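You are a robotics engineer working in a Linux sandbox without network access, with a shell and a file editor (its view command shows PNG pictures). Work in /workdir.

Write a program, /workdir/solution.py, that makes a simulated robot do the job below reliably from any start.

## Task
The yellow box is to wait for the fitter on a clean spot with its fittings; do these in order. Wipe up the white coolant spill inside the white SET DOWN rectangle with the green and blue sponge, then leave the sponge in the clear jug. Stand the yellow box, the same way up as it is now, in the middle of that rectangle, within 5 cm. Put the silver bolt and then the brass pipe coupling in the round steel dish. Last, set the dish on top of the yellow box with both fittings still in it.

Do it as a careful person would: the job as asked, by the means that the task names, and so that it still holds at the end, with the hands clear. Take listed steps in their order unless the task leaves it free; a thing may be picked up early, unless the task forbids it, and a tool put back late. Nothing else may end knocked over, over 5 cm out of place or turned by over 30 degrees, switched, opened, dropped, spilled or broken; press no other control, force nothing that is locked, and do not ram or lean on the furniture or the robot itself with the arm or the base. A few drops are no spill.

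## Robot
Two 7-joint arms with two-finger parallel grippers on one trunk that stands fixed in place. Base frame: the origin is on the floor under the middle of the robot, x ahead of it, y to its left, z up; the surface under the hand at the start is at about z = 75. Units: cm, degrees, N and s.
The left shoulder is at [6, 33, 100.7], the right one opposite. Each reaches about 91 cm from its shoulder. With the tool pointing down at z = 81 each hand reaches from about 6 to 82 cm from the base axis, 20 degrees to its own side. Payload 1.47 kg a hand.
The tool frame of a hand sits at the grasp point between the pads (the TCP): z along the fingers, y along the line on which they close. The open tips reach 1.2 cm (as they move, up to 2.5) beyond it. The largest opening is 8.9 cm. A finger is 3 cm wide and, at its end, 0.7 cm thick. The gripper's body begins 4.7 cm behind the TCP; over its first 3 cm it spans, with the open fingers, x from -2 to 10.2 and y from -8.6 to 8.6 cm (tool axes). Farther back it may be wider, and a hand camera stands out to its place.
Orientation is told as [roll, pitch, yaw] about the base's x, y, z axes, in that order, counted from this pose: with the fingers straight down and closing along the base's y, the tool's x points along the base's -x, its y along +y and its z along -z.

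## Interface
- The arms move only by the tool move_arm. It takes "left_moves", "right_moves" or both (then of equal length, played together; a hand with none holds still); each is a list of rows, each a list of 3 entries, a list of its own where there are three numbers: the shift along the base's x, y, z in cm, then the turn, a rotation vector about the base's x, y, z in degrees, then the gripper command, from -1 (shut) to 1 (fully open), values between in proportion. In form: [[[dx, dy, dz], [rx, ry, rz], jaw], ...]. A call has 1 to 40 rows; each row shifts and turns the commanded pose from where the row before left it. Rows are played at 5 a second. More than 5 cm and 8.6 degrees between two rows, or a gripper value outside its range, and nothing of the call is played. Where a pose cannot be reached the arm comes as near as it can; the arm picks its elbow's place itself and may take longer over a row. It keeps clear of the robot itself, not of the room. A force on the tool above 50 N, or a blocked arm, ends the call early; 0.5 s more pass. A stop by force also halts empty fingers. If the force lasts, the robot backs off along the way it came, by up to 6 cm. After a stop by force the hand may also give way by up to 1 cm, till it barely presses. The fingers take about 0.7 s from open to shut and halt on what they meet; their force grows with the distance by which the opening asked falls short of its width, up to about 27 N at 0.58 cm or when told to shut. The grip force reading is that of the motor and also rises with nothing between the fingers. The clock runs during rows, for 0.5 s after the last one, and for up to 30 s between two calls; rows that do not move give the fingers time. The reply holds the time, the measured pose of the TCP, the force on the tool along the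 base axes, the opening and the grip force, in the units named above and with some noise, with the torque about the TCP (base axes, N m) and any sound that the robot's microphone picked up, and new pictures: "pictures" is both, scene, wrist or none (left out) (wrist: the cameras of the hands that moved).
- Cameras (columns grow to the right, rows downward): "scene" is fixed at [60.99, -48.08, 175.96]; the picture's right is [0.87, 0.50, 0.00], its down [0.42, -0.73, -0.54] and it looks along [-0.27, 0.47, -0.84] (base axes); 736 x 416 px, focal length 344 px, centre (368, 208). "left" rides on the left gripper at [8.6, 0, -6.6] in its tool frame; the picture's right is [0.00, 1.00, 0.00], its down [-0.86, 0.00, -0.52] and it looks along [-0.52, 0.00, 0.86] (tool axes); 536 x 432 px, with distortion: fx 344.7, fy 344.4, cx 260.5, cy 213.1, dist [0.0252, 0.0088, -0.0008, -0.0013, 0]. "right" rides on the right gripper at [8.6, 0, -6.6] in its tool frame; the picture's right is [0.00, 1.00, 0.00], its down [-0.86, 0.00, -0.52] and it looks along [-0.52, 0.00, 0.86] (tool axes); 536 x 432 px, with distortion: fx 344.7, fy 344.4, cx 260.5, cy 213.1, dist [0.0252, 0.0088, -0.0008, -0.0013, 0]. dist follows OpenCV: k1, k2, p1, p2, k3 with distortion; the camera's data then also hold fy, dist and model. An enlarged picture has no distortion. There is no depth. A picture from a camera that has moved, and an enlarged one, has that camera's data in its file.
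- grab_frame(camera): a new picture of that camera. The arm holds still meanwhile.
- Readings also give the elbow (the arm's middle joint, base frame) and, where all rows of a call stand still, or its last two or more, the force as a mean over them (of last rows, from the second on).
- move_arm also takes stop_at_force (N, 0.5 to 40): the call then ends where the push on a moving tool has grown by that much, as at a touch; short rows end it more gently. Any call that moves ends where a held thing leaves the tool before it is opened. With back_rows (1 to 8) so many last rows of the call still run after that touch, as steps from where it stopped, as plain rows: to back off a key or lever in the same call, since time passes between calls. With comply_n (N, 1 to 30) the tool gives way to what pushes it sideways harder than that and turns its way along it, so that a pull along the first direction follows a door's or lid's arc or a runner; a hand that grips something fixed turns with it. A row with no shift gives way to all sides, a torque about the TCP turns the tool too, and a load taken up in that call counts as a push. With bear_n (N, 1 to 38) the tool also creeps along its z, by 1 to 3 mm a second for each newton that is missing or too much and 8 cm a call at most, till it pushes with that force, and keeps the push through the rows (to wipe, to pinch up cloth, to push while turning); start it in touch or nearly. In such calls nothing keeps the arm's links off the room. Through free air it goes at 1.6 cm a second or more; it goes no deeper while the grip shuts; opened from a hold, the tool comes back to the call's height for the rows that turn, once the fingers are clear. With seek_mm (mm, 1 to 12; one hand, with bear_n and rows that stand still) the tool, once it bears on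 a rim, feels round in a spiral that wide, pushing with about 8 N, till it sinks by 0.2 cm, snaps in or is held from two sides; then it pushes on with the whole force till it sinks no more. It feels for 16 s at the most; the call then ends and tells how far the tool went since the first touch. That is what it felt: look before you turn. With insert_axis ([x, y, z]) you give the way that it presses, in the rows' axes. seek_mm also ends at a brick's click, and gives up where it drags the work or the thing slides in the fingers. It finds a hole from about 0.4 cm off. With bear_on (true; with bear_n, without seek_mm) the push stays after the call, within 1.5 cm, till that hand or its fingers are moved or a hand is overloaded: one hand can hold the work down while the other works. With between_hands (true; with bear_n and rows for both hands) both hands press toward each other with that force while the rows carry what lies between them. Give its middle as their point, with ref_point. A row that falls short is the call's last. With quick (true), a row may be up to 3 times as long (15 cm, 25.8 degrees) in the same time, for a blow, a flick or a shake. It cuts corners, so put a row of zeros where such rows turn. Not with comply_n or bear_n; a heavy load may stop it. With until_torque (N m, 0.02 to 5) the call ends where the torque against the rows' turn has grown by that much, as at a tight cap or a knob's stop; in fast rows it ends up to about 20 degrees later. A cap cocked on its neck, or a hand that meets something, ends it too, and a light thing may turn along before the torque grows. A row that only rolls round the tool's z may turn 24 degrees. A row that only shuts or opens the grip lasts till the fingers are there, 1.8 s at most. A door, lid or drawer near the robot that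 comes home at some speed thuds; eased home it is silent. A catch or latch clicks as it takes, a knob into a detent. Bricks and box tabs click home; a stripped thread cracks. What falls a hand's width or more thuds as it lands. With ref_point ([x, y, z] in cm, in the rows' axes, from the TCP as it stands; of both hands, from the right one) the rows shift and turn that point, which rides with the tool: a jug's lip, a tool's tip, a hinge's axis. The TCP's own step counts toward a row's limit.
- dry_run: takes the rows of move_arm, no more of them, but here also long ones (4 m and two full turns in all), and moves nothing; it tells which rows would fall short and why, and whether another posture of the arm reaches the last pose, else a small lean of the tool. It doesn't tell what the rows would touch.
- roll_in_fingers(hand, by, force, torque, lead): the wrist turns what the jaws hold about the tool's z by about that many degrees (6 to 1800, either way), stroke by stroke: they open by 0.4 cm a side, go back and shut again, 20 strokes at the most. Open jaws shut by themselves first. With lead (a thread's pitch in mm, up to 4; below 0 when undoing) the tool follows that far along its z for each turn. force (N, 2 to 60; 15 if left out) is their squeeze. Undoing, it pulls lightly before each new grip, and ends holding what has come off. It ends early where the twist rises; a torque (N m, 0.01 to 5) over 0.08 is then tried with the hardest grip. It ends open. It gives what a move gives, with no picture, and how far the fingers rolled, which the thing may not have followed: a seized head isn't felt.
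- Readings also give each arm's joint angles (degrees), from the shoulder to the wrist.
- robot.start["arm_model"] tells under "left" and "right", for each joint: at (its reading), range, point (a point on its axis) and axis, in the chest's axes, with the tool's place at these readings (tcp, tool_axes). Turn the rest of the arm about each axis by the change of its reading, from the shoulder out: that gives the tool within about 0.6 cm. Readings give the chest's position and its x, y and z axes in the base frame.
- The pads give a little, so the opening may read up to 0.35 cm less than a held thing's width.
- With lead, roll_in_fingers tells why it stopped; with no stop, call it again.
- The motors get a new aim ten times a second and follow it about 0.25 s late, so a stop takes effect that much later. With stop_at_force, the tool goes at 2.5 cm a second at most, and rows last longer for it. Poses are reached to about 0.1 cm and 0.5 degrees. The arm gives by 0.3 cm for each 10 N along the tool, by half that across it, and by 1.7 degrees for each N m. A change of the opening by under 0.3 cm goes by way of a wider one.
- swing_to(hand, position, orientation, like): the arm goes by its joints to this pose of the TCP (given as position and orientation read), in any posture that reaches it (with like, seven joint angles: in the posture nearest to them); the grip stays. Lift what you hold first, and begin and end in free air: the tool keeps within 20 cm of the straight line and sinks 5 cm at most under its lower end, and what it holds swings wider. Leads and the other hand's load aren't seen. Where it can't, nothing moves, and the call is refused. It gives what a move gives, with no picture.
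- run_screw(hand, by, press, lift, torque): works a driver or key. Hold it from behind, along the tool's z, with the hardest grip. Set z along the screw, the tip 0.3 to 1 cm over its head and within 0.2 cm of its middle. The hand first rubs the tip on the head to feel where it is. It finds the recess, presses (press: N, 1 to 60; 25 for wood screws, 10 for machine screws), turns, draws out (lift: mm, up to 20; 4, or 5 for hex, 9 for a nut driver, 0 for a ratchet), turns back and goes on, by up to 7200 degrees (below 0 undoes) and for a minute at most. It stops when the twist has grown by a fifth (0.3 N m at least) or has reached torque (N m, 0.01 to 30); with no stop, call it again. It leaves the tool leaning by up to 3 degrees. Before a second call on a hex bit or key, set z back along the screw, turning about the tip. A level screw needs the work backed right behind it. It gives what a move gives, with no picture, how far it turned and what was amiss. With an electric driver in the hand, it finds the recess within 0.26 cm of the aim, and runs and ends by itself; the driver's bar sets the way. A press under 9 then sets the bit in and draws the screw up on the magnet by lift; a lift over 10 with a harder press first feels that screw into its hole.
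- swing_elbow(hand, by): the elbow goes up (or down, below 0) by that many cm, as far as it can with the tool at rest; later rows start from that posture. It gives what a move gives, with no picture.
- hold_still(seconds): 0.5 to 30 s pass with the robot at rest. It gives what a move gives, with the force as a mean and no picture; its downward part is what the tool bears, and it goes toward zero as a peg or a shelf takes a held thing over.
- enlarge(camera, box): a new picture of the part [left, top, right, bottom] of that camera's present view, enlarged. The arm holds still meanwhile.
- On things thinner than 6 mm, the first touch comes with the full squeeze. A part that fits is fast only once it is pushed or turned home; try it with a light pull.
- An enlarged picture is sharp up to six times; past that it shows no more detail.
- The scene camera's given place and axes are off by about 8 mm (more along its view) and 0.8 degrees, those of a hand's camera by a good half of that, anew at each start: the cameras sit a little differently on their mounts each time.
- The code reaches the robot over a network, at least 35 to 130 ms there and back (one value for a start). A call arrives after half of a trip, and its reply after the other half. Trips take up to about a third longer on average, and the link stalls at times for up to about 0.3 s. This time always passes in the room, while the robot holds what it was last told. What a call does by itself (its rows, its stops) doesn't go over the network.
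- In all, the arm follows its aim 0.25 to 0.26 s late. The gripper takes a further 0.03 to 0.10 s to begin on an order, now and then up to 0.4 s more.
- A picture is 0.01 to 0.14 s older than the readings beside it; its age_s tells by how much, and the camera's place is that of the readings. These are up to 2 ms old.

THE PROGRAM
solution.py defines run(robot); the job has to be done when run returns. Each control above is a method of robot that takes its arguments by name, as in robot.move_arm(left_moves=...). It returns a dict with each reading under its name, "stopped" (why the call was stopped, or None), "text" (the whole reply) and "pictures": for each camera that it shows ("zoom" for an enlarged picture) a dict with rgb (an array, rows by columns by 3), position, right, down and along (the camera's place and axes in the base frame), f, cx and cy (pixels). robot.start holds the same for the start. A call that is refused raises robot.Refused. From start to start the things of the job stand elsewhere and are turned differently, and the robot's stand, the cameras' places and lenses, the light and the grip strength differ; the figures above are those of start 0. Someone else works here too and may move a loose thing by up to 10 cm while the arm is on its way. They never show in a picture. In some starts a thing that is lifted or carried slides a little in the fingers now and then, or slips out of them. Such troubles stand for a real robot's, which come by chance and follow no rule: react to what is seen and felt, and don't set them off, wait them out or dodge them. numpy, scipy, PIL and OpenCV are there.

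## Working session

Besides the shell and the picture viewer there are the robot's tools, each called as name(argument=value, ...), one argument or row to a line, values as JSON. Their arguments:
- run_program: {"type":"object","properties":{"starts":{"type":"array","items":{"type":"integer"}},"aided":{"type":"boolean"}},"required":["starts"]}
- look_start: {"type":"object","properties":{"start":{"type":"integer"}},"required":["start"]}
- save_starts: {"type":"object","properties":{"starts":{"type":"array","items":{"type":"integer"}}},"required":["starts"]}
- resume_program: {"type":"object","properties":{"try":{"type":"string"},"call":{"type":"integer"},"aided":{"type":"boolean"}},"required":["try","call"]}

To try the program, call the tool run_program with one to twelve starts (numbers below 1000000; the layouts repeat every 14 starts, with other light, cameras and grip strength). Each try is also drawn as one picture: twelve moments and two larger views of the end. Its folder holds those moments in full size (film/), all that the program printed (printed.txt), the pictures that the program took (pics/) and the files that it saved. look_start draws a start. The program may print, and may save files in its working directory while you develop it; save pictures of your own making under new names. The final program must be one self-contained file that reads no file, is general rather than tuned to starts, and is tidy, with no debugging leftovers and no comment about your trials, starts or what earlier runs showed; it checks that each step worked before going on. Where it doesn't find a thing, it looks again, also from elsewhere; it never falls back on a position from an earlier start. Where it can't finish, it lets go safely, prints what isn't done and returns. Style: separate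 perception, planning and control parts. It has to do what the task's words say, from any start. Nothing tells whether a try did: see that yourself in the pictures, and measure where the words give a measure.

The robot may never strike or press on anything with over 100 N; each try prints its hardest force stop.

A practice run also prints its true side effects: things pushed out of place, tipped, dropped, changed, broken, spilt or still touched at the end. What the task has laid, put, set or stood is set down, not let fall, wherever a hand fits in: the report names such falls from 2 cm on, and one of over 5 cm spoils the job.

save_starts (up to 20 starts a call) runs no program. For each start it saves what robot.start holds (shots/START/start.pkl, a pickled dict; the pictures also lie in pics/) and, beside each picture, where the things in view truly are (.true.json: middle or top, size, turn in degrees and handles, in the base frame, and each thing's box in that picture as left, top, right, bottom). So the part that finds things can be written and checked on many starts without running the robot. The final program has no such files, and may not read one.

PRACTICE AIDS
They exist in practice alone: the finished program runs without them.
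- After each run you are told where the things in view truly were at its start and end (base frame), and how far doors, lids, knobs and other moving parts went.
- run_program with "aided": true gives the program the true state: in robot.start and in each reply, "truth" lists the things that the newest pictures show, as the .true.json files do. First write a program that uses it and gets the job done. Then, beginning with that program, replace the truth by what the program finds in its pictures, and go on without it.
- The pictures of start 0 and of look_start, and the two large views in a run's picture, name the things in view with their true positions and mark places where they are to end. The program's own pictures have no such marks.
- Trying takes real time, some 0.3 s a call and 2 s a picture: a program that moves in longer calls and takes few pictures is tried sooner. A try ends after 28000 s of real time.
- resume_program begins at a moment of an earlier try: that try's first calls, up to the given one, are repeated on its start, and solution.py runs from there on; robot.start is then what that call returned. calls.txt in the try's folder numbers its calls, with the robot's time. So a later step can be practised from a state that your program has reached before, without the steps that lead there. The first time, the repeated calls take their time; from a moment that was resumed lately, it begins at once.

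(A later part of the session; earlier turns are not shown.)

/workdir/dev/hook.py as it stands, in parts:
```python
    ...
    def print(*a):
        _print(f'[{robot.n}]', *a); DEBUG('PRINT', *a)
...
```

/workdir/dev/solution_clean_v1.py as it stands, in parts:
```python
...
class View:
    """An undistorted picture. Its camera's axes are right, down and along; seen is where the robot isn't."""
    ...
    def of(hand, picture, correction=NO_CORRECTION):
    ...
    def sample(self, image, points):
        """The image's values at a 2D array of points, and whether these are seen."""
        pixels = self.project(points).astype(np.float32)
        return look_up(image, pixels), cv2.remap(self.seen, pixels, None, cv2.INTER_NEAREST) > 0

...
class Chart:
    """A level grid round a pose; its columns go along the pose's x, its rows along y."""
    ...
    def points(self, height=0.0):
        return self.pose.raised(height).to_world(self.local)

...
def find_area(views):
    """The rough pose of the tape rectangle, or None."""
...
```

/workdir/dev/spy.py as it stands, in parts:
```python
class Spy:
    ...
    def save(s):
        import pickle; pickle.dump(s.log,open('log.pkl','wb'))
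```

run_program(
  starts=[200,201,202,203,204,205,206,207,208,209,210,211],
)

```text
start 200: the program ran to its end; ended at 518 s after 216 calls; force stops 0; side effects: none; picture: runs/017_start200/film.png
truly, at the start (base frame, cm): sponge middle [56.8, -7.7, 76.6]; measuring jug middle [41.8, 33.4, 82.2], turned -111.0 degrees; yellow box middle [62.0, -31.6, 85.8], turned 0.0 degrees; fixture table set-down area top [66.0, 17.0, 75.0], turned 180.0 degrees; bolt middle [34.9, -3.2, 75.9], turned -116.0 degrees; steel parts dish middle [42.0, -44.1, 77.1], turned 105.0 degrees; brass coupling middle [34.0, 6.9, 76.4], turned 5.0 degrees
truly, at the end (base frame, cm): sponge middle [42.3, 34.8, 80.1]; measuring jug middle [41.8, 33.4, 82.2], turned -111.0 degrees; yellow box middle [66.2, 17.1, 85.8], turned 1.0 degrees; bolt middle [66.9, 19.7, 98.9], turned 169.0 degrees; steel parts dish middle [66.8, 16.2, 98.7], turned 26.0 degrees; brass coupling middle [68.4, 15.6, 99.3], turned -107.0 degrees
truly, parts that move: outer green start button slides from 0 (shut) to 4 (open) mm: -0 at the start, -0 to -0 on the way, -0 at the end; blue reset button slides from 0 (shut) to 4 (open) mm: -0 at the start, -0 to -0 on the way, -0 at the end; red emergency stop slides from 0 (shut) to 8 (open) mm: 0 at the start, 0 to 0 on the way, 0 at the end; power switch turns from 0 (shut) to 90 (open) degrees: 90 at the start, 90 to 90 on the way, 90 at the end
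Setback: the right arm stopped: stopped in row 7 (right hand): the held thing left the tool; the commanded pose is now the measured one.
The job is done.

start 201: the program ran to its end; ended at 489 s after 213 calls; force stops 0; side effects: none; picture: runs/017_start201/film.png
truly, at the start (base frame, cm): sponge middle [56.4, -9.0, 76.6]; measuring jug middle [31.2, 19.0, 82.2], turned -103.0 degrees; yellow box middle [57.0, -27.2, 85.8], turned 0.0 degrees; fixture table set-down area top [61.0, 22.0, 75.0], turned -180.0 degrees; bolt middle [28.5, -7.7, 75.9], turned 27.0 degrees; steel parts dish middle [31.7, -23.8, 77.1], turned 90.0 degrees; brass coupling middle [46.9, -6.1, 76.4], turned 84.0 degrees
truly, at the end (base frame, cm): sponge middle [31.5, 20.6, 80.1]; measuring jug middle [31.2, 19.0, 82.2], turned -103.0 degrees; yellow box middle [61.3, 22.0, 85.8], turned -8.0 degrees; bolt middle [61.0, 24.2, 98.9], turned 14.0 degrees; steel parts dish middle [61.8, 21.2, 98.7], turned 93.0 degrees; brass coupling middle [63.4, 19.9, 99.4], turned 55.0 degrees
truly, parts that move: outer green start button slides from 0 (shut) to 4 (open) mm: -0 at the start, -0 to -0 on the way, -0 at the end; blue reset button slides from 0 (shut) to 4 (open) mm: -0 at the start, -0 to -0 on the way, -0 at the end; red emergency stop slides from 0 (shut) to 8 (open) mm: 0 at the start, 0 to 0 on the way, 0 at the end; power switch turns from 0 (shut) to 90 (open) degrees: 90 at the start, 90 to 90 on the way, 90 at the end
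The job is done.

start 202: the program ran to its end; ended at 619 s after 267 calls; force stops 0; side effects: none; picture: runs/017_start202/film.png
truly, at the start (base frame, cm): sponge middle [52.0, -6.1, 76.6]; measuring jug middle [43.0, 36.9, 82.2], turned 159.0 degrees; yellow box middle [57.0, -36.0, 85.8], turned 0.0 degrees; fixture table set-down area top [61.0, 12.0, 75.0], turned 180.0 degrees; bolt middle [42.9, -12.5, 75.9], turned -98.0 degrees; steel parts dish middle [33.1, -38.2, 77.1], turned -78.0 degrees; brass coupling middle [54.2, -15.3, 76.4], turned 16.0 degrees
truly, at the end (base frame, cm): sponge middle [44.4, 36.4, 80.1]; measuring jug middle [43.0, 36.9, 82.2], turned 159.0 degrees; yellow box middle [62.6, 9.0, 85.8], turned -4.0 degrees; bolt middle [59.9, 7.9, 98.9], turned -88.0 degrees; steel parts dish middle [63.2, 8.4, 98.7], turned -76.0 degrees; brass coupling middle [64.9, 8.7, 99.4], turned -69.0 degrees
truly, parts that move: outer green start button slides from 0 (shut) to 4 (open) mm: -0 at the start, -0 to -0 on the way, -0 at the end; blue reset button slides from 0 (shut) to 4 (open) mm: -0 at the start, -0 to -0 on the way, -0 at the end; red emergency stop slides from 0 (shut) to 8 (open) mm: 0 at the start, 0 to 0 on the way, 0 at the end; power switch turns from 0 (shut) to 90 (open) degrees: 90 at the start, 90 to 90 on the way, 90 at the end; inner green start button slides from 0 (shut) to 4 (open) mm: -0 at the start, -0 to -0 on the way, -0 at the end
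Setback: the left arm stopped: stopped in row 3 (left hand): the held thing left the tool; the commanded pose is now the measured one.
Setback: the bolt isn't in the hand.
The job is done.

start 203: the program ran to its end; ended at 513 s after 219 calls; force stops 0; side effects: none; picture: runs/017_start203/film.png
truly, at the start (base frame, cm): sponge middle [59.3, -2.5, 76.6]; measuring jug middle [30.0, 14.3, 82.2], turned -15.0 degrees; yellow box middle [52.0, -35.4, 85.8], turned 0.0 degrees; fixture table set-down area top [56.0, 12.0, 75.0], turned -180.0 degrees; bolt middle [48.1, -9.8, 75.9], turned 41.0 degrees; steel parts dish middle [32.3, -34.9, 77.1], turned -147.0 degrees; brass coupling middle [30.5, -20.1, 76.4], turned -3.0 degrees
truly, at the end (base frame, cm): sponge middle [29.1, 14.9, 80.1]; measuring jug middle [30.0, 14.5, 82.2], turned -15.0 degrees; yellow box middle [56.1, 14.0, 85.8], turned 8.0 degrees; bolt middle [54.6, 15.6, 98.9], turned 44.0 degrees; steel parts dish middle [56.8, 13.5, 98.7], turned -148.0 degrees; brass coupling middle [58.5, 12.7, 99.4], turned -110.0 degrees
truly, parts that move: outer green start button slides from 0 (shut) to 4 (open) mm: -0 at the start, -0 to -0 on the way, -0 at the end; blue reset button slides from 0 (shut) to 4 (open) mm: -0 at the start, -0 to -0 on the way, -0 at the end; red emergency stop slides from 0 (shut) to 8 (open) mm: 0 at the start, 0 to 0 on the way, 0 at the end
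The job is done.

start 204: the program ran to its end; ended at 515 s after 218 calls; force stops 0; side effects: none; picture: runs/017_start204/film.png
truly, at the start (base frame, cm): sponge middle [58.5, 27.3, 76.6]; measuring jug middle [39.2, 38.5, 82.2], turned 135.0 degrees; yellow box middle [62.0, -28.7, 85.8], turned 0.0 degrees; fixture table set-down area top [66.0, 17.0, 75.0], turned 180.0 degrees; bolt middle [58.3, -10.1, 75.9], turned 57.0 degrees; steel parts dish middle [43.5, -33.2, 77.1], turned 88.0 degrees; brass coupling middle [36.8, -11.5, 76.4], turned 117.0 degrees
truly, at the end (base frame, cm): sponge middle [40.4, 37.4, 80.1]; measuring jug middle [39.3, 38.5, 82.2], turned 135.0 degrees; yellow box middle [66.2, 16.9, 85.8], turned 1.0 degrees; bolt middle [64.2, 17.9, 98.9], turned 58.0 degrees; steel parts dish middle [66.9, 16.2, 98.7], turned 88.0 degrees; brass coupling middle [68.5, 15.2, 99.4], turned 72.0 degrees
truly, parts that move: outer green start button slides from 0 (shut) to 4 (open) mm: -0 at the start, -0 to -0 on the way, -0 at the end; blue reset button slides from 0 (shut) to 4 (open) mm: -0 at the start, -0 to -0 on the way, -0 at the end; red emergency stop slides from 0 (shut) to 8 (open) mm: 0 at the start, 0 to 0 on the way, 0 at the end; power switch turns from 0 (shut) to 90 (open) degrees: 90 at the start, 90 to 90 on the way, 90 at the end
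The job is done.

start 205: the program ran to its end; ended at 607 s after 267 calls; force stops 0; side effects: none; picture: runs/017_start205/film.png
truly, at the start (base frame, cm): sponge middle [63.0, -0.6, 76.6]; measuring jug middle [38.3, 31.9, 82.2], turned 155.0 degrees; yellow box middle [62.0, -32.2, 85.8], turned 0.0 degrees; fixture table set-down area top [66.0, 17.0, 75.0], turned 180.0 degrees; bolt middle [49.4, -24.3, 75.9], turned 12.0 degrees; steel parts dish middle [37.3, -40.0, 77.1], turned -1.0 degrees; brass coupling middle [52.2, -0.7, 76.4], turned 113.0 degrees
truly, at the end (base frame, cm): sponge middle [39.8, 31.4, 80.1]; measuring jug middle [38.4, 31.9, 82.2], turned 155.0 degrees; yellow box middle [66.2, 17.2, 85.8], turned 0.0 degrees; bolt middle [66.3, 19.7, 98.9], turned 13.0 degrees; steel parts dish middle [67.0, 16.6, 98.7], turned 2.0 degrees; brass coupling middle [66.5, 14.9, 99.3], turned 162.0 degrees
truly, parts that move: outer green start button slides from 0 (shut) to 4 (open) mm: -0 at the start, -0 to -0 on the way, -0 at the end; blue reset button slides from 0 (shut) to 4 (open) mm: -0 at the start, -0 to -0 on the way, -0 at the end; red emergency stop slides from 0 (shut) to 8 (open) mm: 0 at the start, 0 to 0 on the way, 0 at the end; power switch turns from 0 (shut) to 90 (open) degrees: 90 at the start, 90 to 90 on the way, 90 at the end
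Setback: the coupling isn't in the hand.
Setback: the right arm stopped: stopped in row 8 (right hand): the held thing left the tool; the commanded pose is now the measured one.
The job is done.

start 206: the program ran to its end; ended at 664 s after 292 calls; force stops 0; side effects: none; picture: runs/017_start206/film.png
truly, at the start (base frame, cm): sponge middle [57.9, -4.5, 76.6]; measuring jug middle [29.8, 25.0, 82.2], turned 57.0 degrees; yellow box middle [52.0, -23.2, 85.8], turned 0.0 degrees; fixture table set-down area top [56.0, 22.0, 75.0], turned 180.0 degrees; bolt middle [48.2, 1.6, 75.9], turned 147.0 degrees; steel parts dish middle [29.4, -9.7, 77.1], turned -141.0 degrees; brass coupling middle [35.9, 8.9, 76.4], turned -39.0 degrees
truly, at the end (base frame, cm): sponge middle [29.2, 23.6, 80.1]; measuring jug middle [30.0, 24.9, 82.2], turned 57.0 degrees; yellow box middle [56.3, 20.0, 85.8], turned 8.0 degrees; bolt middle [56.9, 16.1, 98.9], turned -180.0 degrees; steel parts dish middle [57.0, 19.5, 98.7], turned -101.0 degrees; brass coupling middle [57.2, 21.2, 99.3], turned -4.0 degrees
truly, parts that move: outer green start button slides from 0 (shut) to 4 (open) mm: -0 at the start, -0 to -0 on the way, -0 at the end; blue reset button slides from 0 (shut) to 4 (open) mm: -0 at the start, -0 to -0 on the way, -0 at the end; red emergency stop slides from 0 (shut) to 8 (open) mm: 0 at the start, 0 to 0 on the way, 0 at the end; power switch turns from 0 (shut) to 90 (open) degrees: 90 at the start, 90 to 90 on the way, 90 at the end
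Setback: the left arm stopped: stopped in row 6 (left hand): the held thing left the tool; the commanded pose is now the measured one.
The job is done.

start 207: the program ran to its end; ended at 453 s after 191 calls; force stops 0; side effects: none; picture: runs/017_start207/film.png
truly, at the start (base frame, cm): sponge middle [61.3, 1.9, 76.6]; measuring jug middle [32.4, 25.4, 82.2], turned 28.0 degrees; yellow box middle [62.7, -20.5, 85.8], turned 0.0 degrees; fixture table set-down area top [61.0, 17.0, 75.0], turned 180.0 degrees; bolt middle [39.5, -9.4, 75.9], turned 60.0 degrees; steel parts dish middle [37.7, -38.4, 77.1], turned -144.0 degrees; brass coupling middle [44.3, 7.5, 76.4], turned -34.0 degrees
truly, at the end (base frame, cm): sponge middle [31.0, 24.5, 80.1]; measuring jug middle [32.4, 25.4, 82.2], turned 28.0 degrees; yellow box middle [61.0, 17.1, 85.8], turned 0.0 degrees; bolt middle [58.9, 17.9, 98.9], turned 60.0 degrees; steel parts dish middle [61.9, 16.4, 98.7], turned -143.0 degrees; brass coupling middle [63.5, 16.9, 99.4], turned -80.0 degrees
truly, parts that move: outer green start button slides from 0 (shut) to 4 (open) mm: -0 at the start, -0 to -0 on the way, -0 at the end; blue reset button slides from 0 (shut) to 4 (open) mm: -0 at the start, -0 to -0 on the way, -0 at the end; red emergency stop slides from 0 (shut) to 8 (open) mm: 0 at the start, 0 to 0 on the way, 0 at the end; power switch turns from 0 (shut) to 90 (open) degrees: 90 at the start, 90 to 90 on the way, 90 at the end
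The job is done.

start 208: the program ran to its end; ended at 484 s after 213 calls; force stops 0; side effects: none; picture: runs/017_start208/film.png
truly, at the start (base frame, cm): sponge middle [53.5, -13.1, 76.6]; measuring jug middle [37.4, 33.6, 82.2], turned -4.0 degrees; yellow box middle [62.0, -32.1, 85.8], turned 0.0 degrees; fixture table set-down area top [66.0, 17.0, 75.0], turned 180.0 degrees; bolt middle [45.5, -23.9, 75.9], turned -32.0 degrees; steel parts dish middle [35.9, -39.1, 77.1], turned 7.0 degrees; brass coupling middle [40.3, -9.6, 76.4], turned 111.0 degrees
truly, at the end (base frame, cm): sponge middle [36.0, 33.7, 80.1]; measuring jug middle [37.4, 33.6, 82.2], turned -4.0 degrees; yellow box middle [65.9, 17.1, 85.8], turned 0.0 degrees; bolt middle [64.9, 13.6, 98.9], turned -33.0 degrees; steel parts dish middle [66.5, 16.5, 98.7], turned 6.0 degrees; brass coupling middle [65.2, 17.8, 99.4], turned 36.0 degrees
truly, parts that move: outer green start button slides from 0 (shut) to 4 (open) mm: -0 at the start, -0 to -0 on the way, -0 at the end; blue reset button slides from 0 (shut) to 4 (open) mm: -0 at the start, -0 to -0 on the way, -0 at the end; red emergency stop slides from 0 (shut) to 8 (open) mm: 0 at the start, 0 to 0 on the way, 0 at the end; power switch turns from 0 (shut) to 90 (open) degrees: 90 at the start, 90 to 90 on the way, 90 at the end
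The job is done.

start 209: the program ran to its end; ended at 505 s after 215 calls; force stops 0; side effects: none; picture: runs/017_start209/film.png
truly, at the start (base frame, cm): sponge middle [57.4, -11.2, 76.6]; measuring jug middle [33.1, 38.4, 82.2], turned -157.0 degrees; yellow box middle [57.0, -30.6, 85.8], turned 0.0 degrees; fixture table set-down area top [61.0, 17.0, 75.0], turned 180.0 degrees; bolt middle [31.3, -13.4, 75.9], turned 61.0 degrees; steel parts dish middle [33.2, -40.9, 77.1], turned -174.0 degrees; brass coupling middle [28.1, 17.3, 76.4], turned 85.0 degrees
truly, at the end (base frame, cm): sponge middle [34.2, 38.9, 80.1]; measuring jug middle [33.0, 38.4, 82.2], turned -156.0 degrees; yellow box middle [61.0, 17.3, 85.8], turned 0.0 degrees; bolt middle [64.6, 18.8, 98.9], turned -93.0 degrees; steel parts dish middle [61.7, 16.7, 98.7], turned 27.0 degrees; brass coupling middle [60.8, 20.1, 99.4], turned -92.0 degrees
truly, parts that move: outer green start button slides from 0 (shut) to 4 (open) mm: -0 at the start, -0 to -0 on the way, -0 at the end; blue reset button slides from 0 (shut) to 4 (open) mm: -0 at the start, -0 to -0 on the way, -0 at the end; red emergency stop slides from 0 (shut) to 8 (open) mm: 0 at the start, 0 to 0 on the way, 0 at the end; power switch turns from 0 (shut) to 90 (open) degrees: 90 at the start, 90 to 90 on the way, 90 at the end
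Setback: the bolt isn't in the hand.
The job is done.

start 210: the program ran to its end; ended at 659 s after 285 calls; force stops 0; side effects: none; picture: runs/017_start210/film.png
truly, at the start (base frame, cm): sponge middle [48.2, 9.2, 76.6]; measuring jug middle [44.0, 39.7, 82.2], turned 76.0 degrees; yellow box middle [57.0, -31.4, 85.8], turned 0.0 degrees; fixture table set-down area top [61.0, 12.0, 75.0], turned 180.0 degrees; bolt middle [35.6, 12.3, 75.9], turned -127.0 degrees; steel parts dish middle [32.4, -25.1, 77.1], turned 119.0 degrees; brass coupling middle [51.2, -6.2, 76.4], turned -65.0 degrees
truly, at the end (base frame, cm): sponge middle [44.0, 37.9, 80.1]; measuring jug middle [44.0, 39.6, 82.2], turned 76.0 degrees; yellow box middle [61.0, 12.2, 85.8], turned 0.0 degrees; bolt middle [59.1, 13.1, 98.8], turned -118.0 degrees; steel parts dish middle [61.8, 11.7, 98.7], turned 119.0 degrees; brass coupling middle [63.3, 10.7, 99.4], turned -110.0 degrees
truly, parts that move: outer green start button slides from 0 (shut) to 4 (open) mm: -0 at the start, -0 to -0 on the way, -0 at the end; blue reset button slides from 0 (shut) to 4 (open) mm: -0 at the start, -0 to -0 on the way, -0 at the end; red emergency stop slides from 0 (shut) to 8 (open) mm: 0 at the start, 0 to 0 on the way, 0 at the end; power switch turns from 0 (shut) to 90 (open) degrees: 90 at the start, 90 to 90 on the way, 90 at the end; inner green start button slides from 0 (shut) to 4 (open) mm: -0 at the start, -0 to -0 on the way, -0 at the end
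Setback: the coupling isn't where it was.
Setback: the right arm stopped: stopped in row 13 (right hand): the held thing left the tool; the commanded pose is now the measured one.
Setback: the bolt isn't in the hand.
The job is done.

start 211: the program ran to its end; ended at 566 s after 243 calls; force stops 0; side effects: none; picture: runs/017_start211/film.png
truly, at the start (base frame, cm): sponge middle [69.2, -11.1, 76.6]; measuring jug middle [36.9, 11.7, 82.2], turned -91.0 degrees; yellow box middle [62.0, -36.8, 85.8], turned 0.0 degrees; fixture table set-down area top [66.0, 12.0, 75.0], turned 180.0 degrees; bolt middle [42.9, -18.5, 75.9], turned -61.0 degrees; steel parts dish middle [37.8, -36.7, 77.1], turned 120.0 degrees; brass coupling middle [52.5, -17.3, 76.4], turned -149.0 degrees
truly, at the end (base frame, cm): sponge middle [37.0, 13.3, 80.1]; measuring jug middle [36.9, 11.7, 82.2], turned -91.0 degrees; yellow box middle [65.9, 12.2, 85.8], turned -8.0 degrees; bolt middle [68.5, 9.2, 98.9], turned 31.0 degrees; steel parts dish middle [66.3, 11.9, 98.7], turned -147.0 degrees; brass coupling middle [65.1, 12.0, 99.4], turned -104.0 degrees
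truly, parts that move: outer green start button slides from 0 (shut) to 4 (open) mm: -0 at the start, -0 to -0 on the way, -0 at the end; blue reset button slides from 0 (shut) to 4 (open) mm: -0 at the start, -0 to -0 on the way, -0 at the end; red emergency stop slides from 0 (shut) to 8 (open) mm: 0 at the start, 0 to 0 on the way, 0 at the end; power switch turns from 0 (shut) to 90 (open) degrees: 90 at the start, 90 to 90 on the way, 90 at the end
Setback: the coupling isn't in the hand.
The job is done.
```

View /workdir/runs/017_start206/film.png

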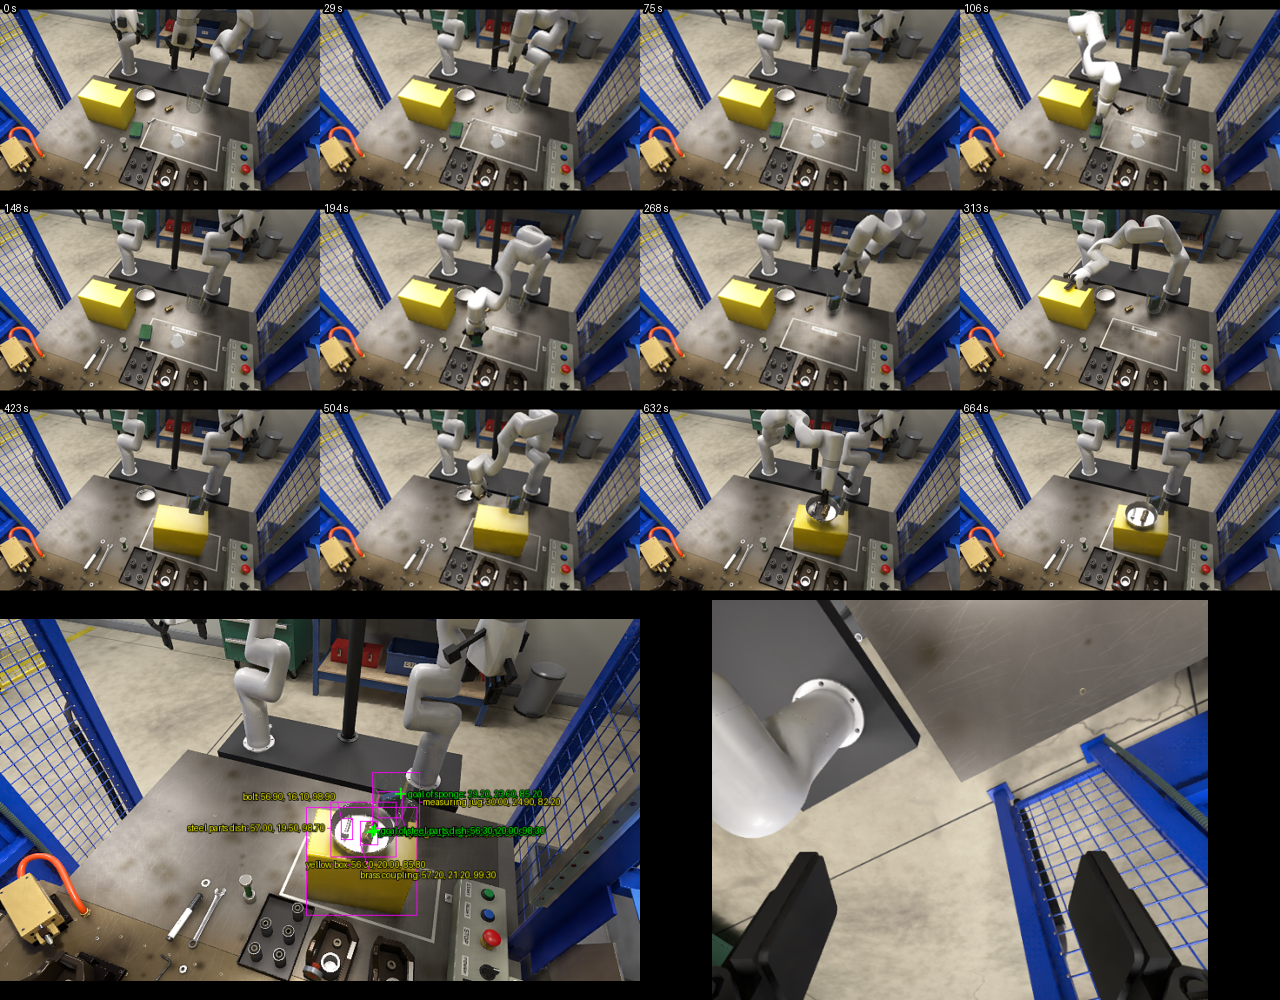

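```bash
cd /workdir; ls runs/017_start206 runs/017_start206/film; head -30 runs/017_start206/calls.txt | cut -c1-200; cat runs/017_start206/pics/005_left.json | cut -c1-600; for r in 200 202 205 206 210; do echo == $r; grep -n -i "left the tool" runs/017_start$r/calls.txt | cut -c1-250; done
```

```text
runs/017_start206:
calls.txt
film
film.png
pics
printed.txt
solution.py

runs/017_start206/film:
00_0s.png
01_29s.png
02_75s.png
03_106s.png
04_148s.png
05_194s.png
06_268s.png
07_313s.png
08_423s.png
09_504s.png
10_632s.png
11_664s.png
1 2.5 s swing_to
2 4.6 s swing_to
3 6.7 s swing_to
4 6.8 s grab_frame
5 10.3 s swing_to
6 10.4 s grab_frame
7 12.6 s swing_to
8 14.7 s swing_to
9 14.7 s grab_frame
10 19.2 s swing_to
11 19.2 s grab_frame
12 22.3 s swing_to
13 29.1 s swing_to
14 29.1 s grab_frame
15 30.7 s swing_to
16 30.9 s grab_frame
17 34.7 s swing_to
18 42.6 s move_arm
19 42.7 s grab_frame
20 44.9 s move_arm
21 45.6 s move_arm
22 51.3 s move_arm
23 53.1 s move_arm
24 54.2 s move_arm
25 55.5 s hold_still
26 61.3 s move_arm
27 62.7 s hold_still
28 65.6 s move_arm
29 67.7 s move_arm
30 69.8 s move_arm
{"position": [30.67, 23.4, 127.92], "right": [-0.5708, 0.8211, 0.0032], "down": [0.8002, 0.5553, 0.2264], "along": [0.1841, 0.1317, -0.974], "f": 344.7, "cx": 260.5, "cy": 213.1, "fy": 344.4, "dist": [0.0252, 0.0088, -0.0008, -0.0013, 0], "model": "radial", "age_s": 0.028}
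== 200
== 202
== 205
== 206
== 210
```

```bash
cd /workdir && cat > dev/spillsheet.py <<'E'
import sys,glob,json,re,numpy as np,cv2
from PIL import Image
sys.path.insert(0,'/workdir')
import importlib.util
spec=importlib.util.spec_from_file_location('s','/workdir/dev/solution_clean_v1.py'); s=importlib.util.module_from_spec(spec); sys.modules['s']=s; spec.loader.exec_module(s)
cols=[]
for run in sorted(glob.glob(f'/workdir/runs/{sys.argv[1]}_start*')):
    pics=[]
    for f in sorted(glob.glob(run+'/pics/*_left.json')):
        d=json.load(open(f)); pics.append((f,d))
    ref=np.array(pics[2][1]['position'])
    vs=[]
    for f,d in pics[1:]:
        if np.linalg.norm(np.array(d['position'])-ref)<2.5:
            d['rgb']=np.array(Image.open(f[:-5]+'.png').convert('RGB')); vs.append(s.View.of('left',d))
    area=s.find_area(vs[:1]) or s.find_area(vs[:3])
    ch=s.Chart(area,(24.,44.),0.16)
    maps=[v.sample(v.rgb,ch.points())[0].astype(np.uint8) for v in vs]
    yellow=[((m[...,:2].min(2).astype(int)-m[...,2])>60).mean() for m in maps]
    last=max(i for i,y in enumerate(yellow) if y<0.08 and all(z<0.08 for z in yellow[:i]))
    col=np.vstack([maps[0],maps[last]]).copy()
    cv2.putText(col,run.split('start')[-1],(3,16),0,0.55,(255,0,0),2)
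    cols.append(col)
half=(len(cols)+1)//2
rows=[np.hstack(cols[:half]),np.hstack(cols[half:]+[np.zeros_like(cols[0])]*(2*half-len(cols)))]
Image.fromarray(np.vstack(rows)).save('/workdir/v/spill.png')
E
python3 dev/spillsheet.py 017
```

```text
(no output)
```

View /workdir/v/spill.png

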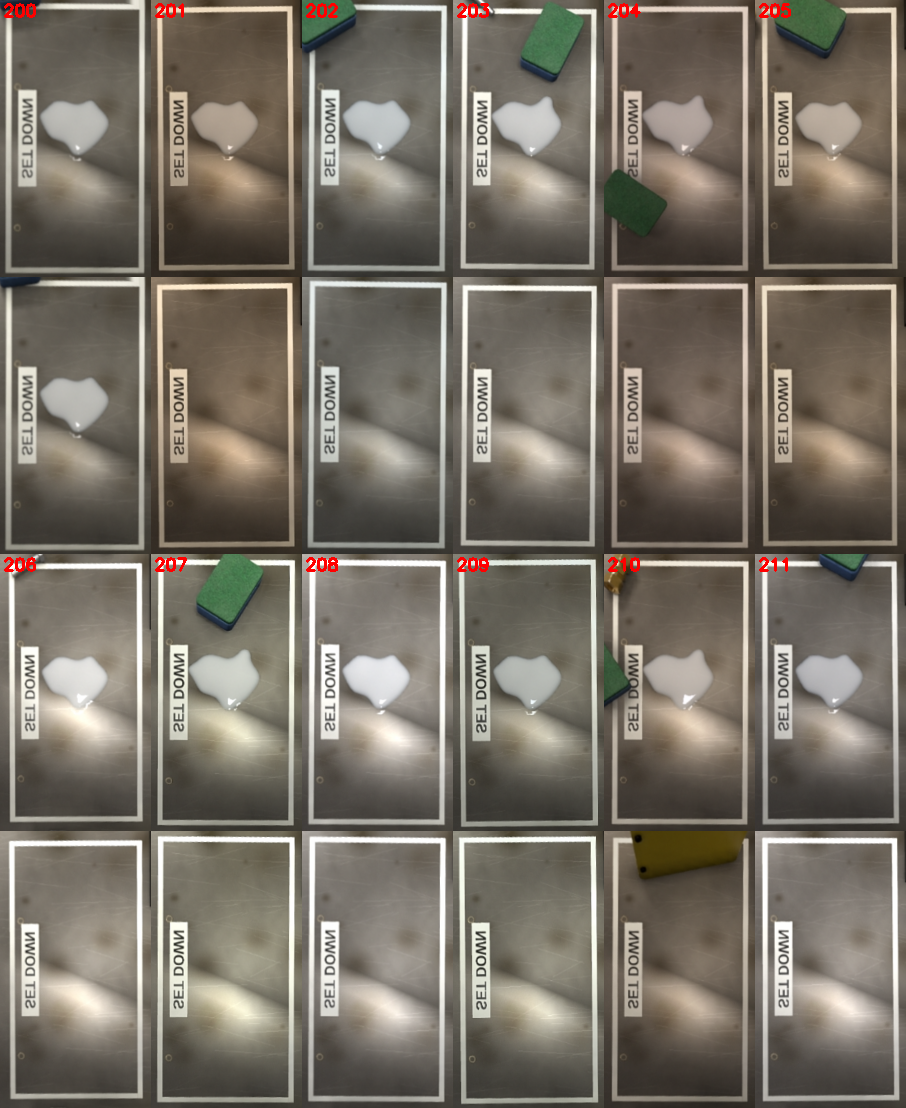

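View /workdir/runs/017_start200/film.png

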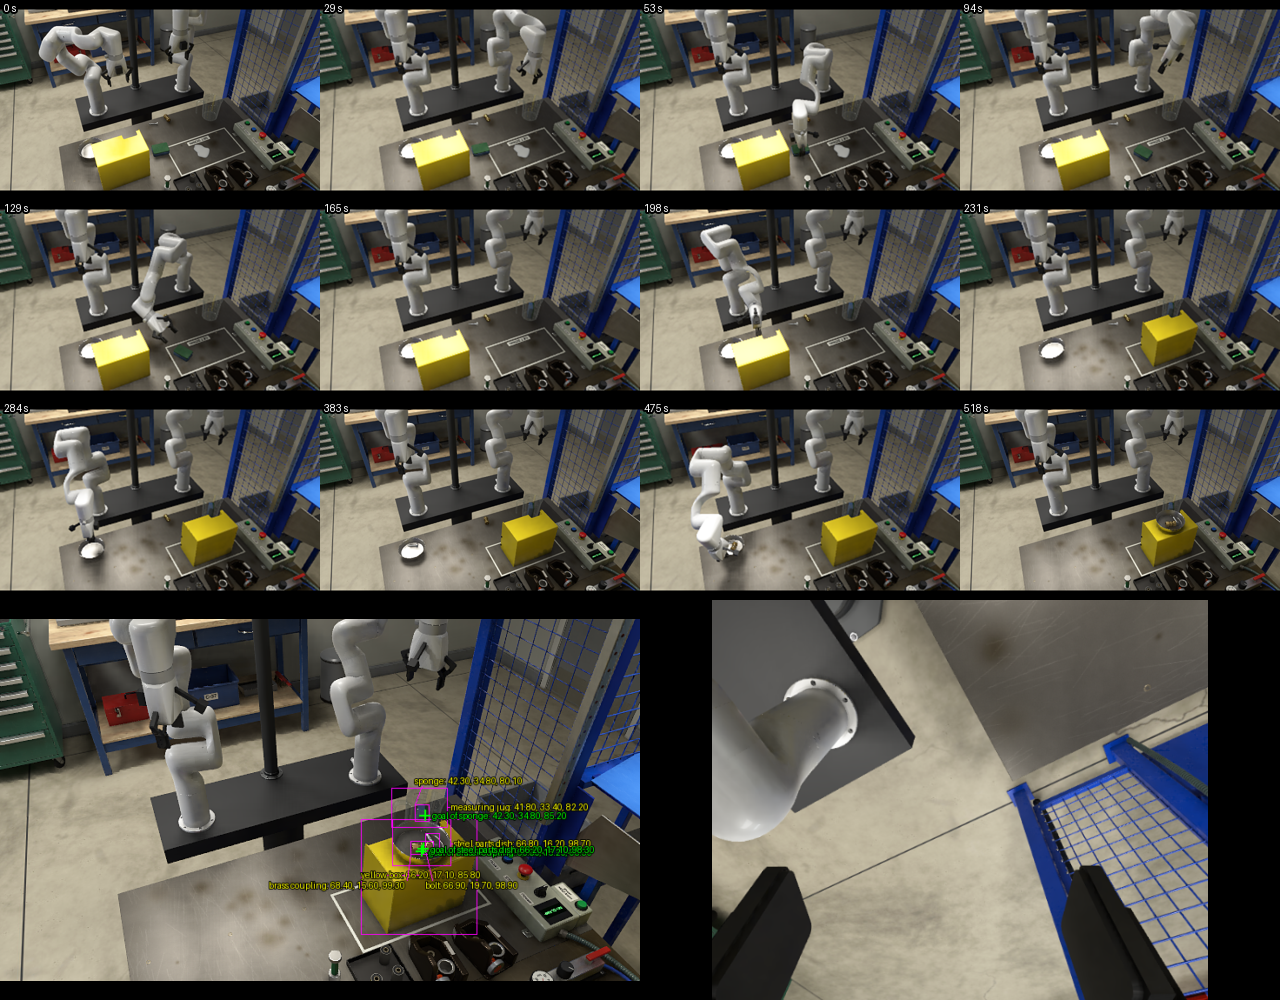

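```bash
cd /workdir && python3 - <<'E'
import glob,json
for r in ('200','210'):
    print(r)
    for f in sorted(glob.glob(f'runs/017_start{r}/pics/*_left.json')):
        print(' ',f.split('/')[-1],json.load(open(f))['position'])
E
cat runs/017_start200/printed.txt
```

```text
200
  000_left.json [28.93, 11.1, 128.71]
  005_left.json [38.43, 19.75, 127.89]
  007_left.json [61.32, 27.4, 120.07]
  018_left.json [44.82, 20.83, 115.72]
  025_left.json [58.09, 0.61, 94.98]
  053_left.json [41.01, 19.16, 127.85]
  055_left.json [63.96, 26.82, 120.03]
  068_left.json [54.8, -2.44, 95.76]
  079_left.json [47.06, 42.68, 105.51]
  089_left.json [41.04, 19.22, 127.95]
  091_left.json [63.97, 26.9, 120.19]
  121_left.json [41.07, 19.28, 127.96]
  123_left.json [63.95, 26.82, 120.13]
  154_left.json [41.06, 19.22, 127.95]
  156_left.json [63.94, 26.91, 120.19]
  181_left.json [41.02, 19.16, 127.94]
  184_left.json [63.9, 26.89, 120.2]
  213_left.json [41.04, 19.22, 127.99]
  215_left.json [63.88, 26.85, 120.18]
  242_left.json [41.04, 19.26, 127.94]
  244_left.json [63.95, 26.88, 120.16]
210
  000_left.json [29.49, 8.99, 127.44]
  005_left.json [36.33, 13.96, 127.91]
  007_left.json [59.25, 21.58, 120.15]
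  018_left.json [45.94, 24.24, 115.81]
  029_left.json [35.97, 14.1, 127.92]
  032_left.json [58.87, 21.91, 120.18]
  064_left.json [35.95, 14.19, 127.96]
  066_left.json [58.78, 21.75, 120.13]
  079_left.json [43.47, 1.75, 94.89]
  105_left.json [35.94, 14.19, 127.97]
  107_left.json [58.81, 21.81, 120.21]
  119_left.json [49.61, -7.52, 95.8]
  129_left.json [50.89, 44.09, 105.34]
  139_left.json [36.0, 14.12, 127.97]
  142_left.json [58.76, 21.79, 120.16]
  166_left.json [35.97, 14.14, 127.98]
  168_left.json [58.8, 21.8, 120.15]
  195_left.json [35.86, 14.26, 127.98]
  197_left.json [58.88, 21.78, 120.18]
  207_left.json [30.48, 5.2, 94.22]
  221_left.json [35.88, 14.24, 127.92]
  223_left.json [58.73, 21.83, 120.19]
  234_left.json [32.05, 3.76, 94.31]
  244_left.json [25.33, -31.17, 90.26]
  252_left.json [35.88, 14.22, 127.93]
  254_left.json [58.87, 21.78, 120.11]
  283_left.json [35.97, 14.27, 127.98]
  285_left.json [58.87, 21.95, 120.11]
  313_left.json [35.96, 14.19, 127.94]
  315_left.json [58.84, 21.81, 120.24]
Setback: the right arm stopped: stopped in row 7 (right hand): the held thing left the tool; the commanded pose is now the measured one.
The job is done.
```

```bash
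cd /workdir && sed -i 's/-ref)<2.5/-ref)<6.0/' dev/spillsheet.py && python3 dev/spillsheet.py 017 && python3 -c "
from PIL import Image
im=Image.open('v/spill.png'); im.crop((0,0,302,554)).save('v/spill200.png')"
```

```text
(no output)
```

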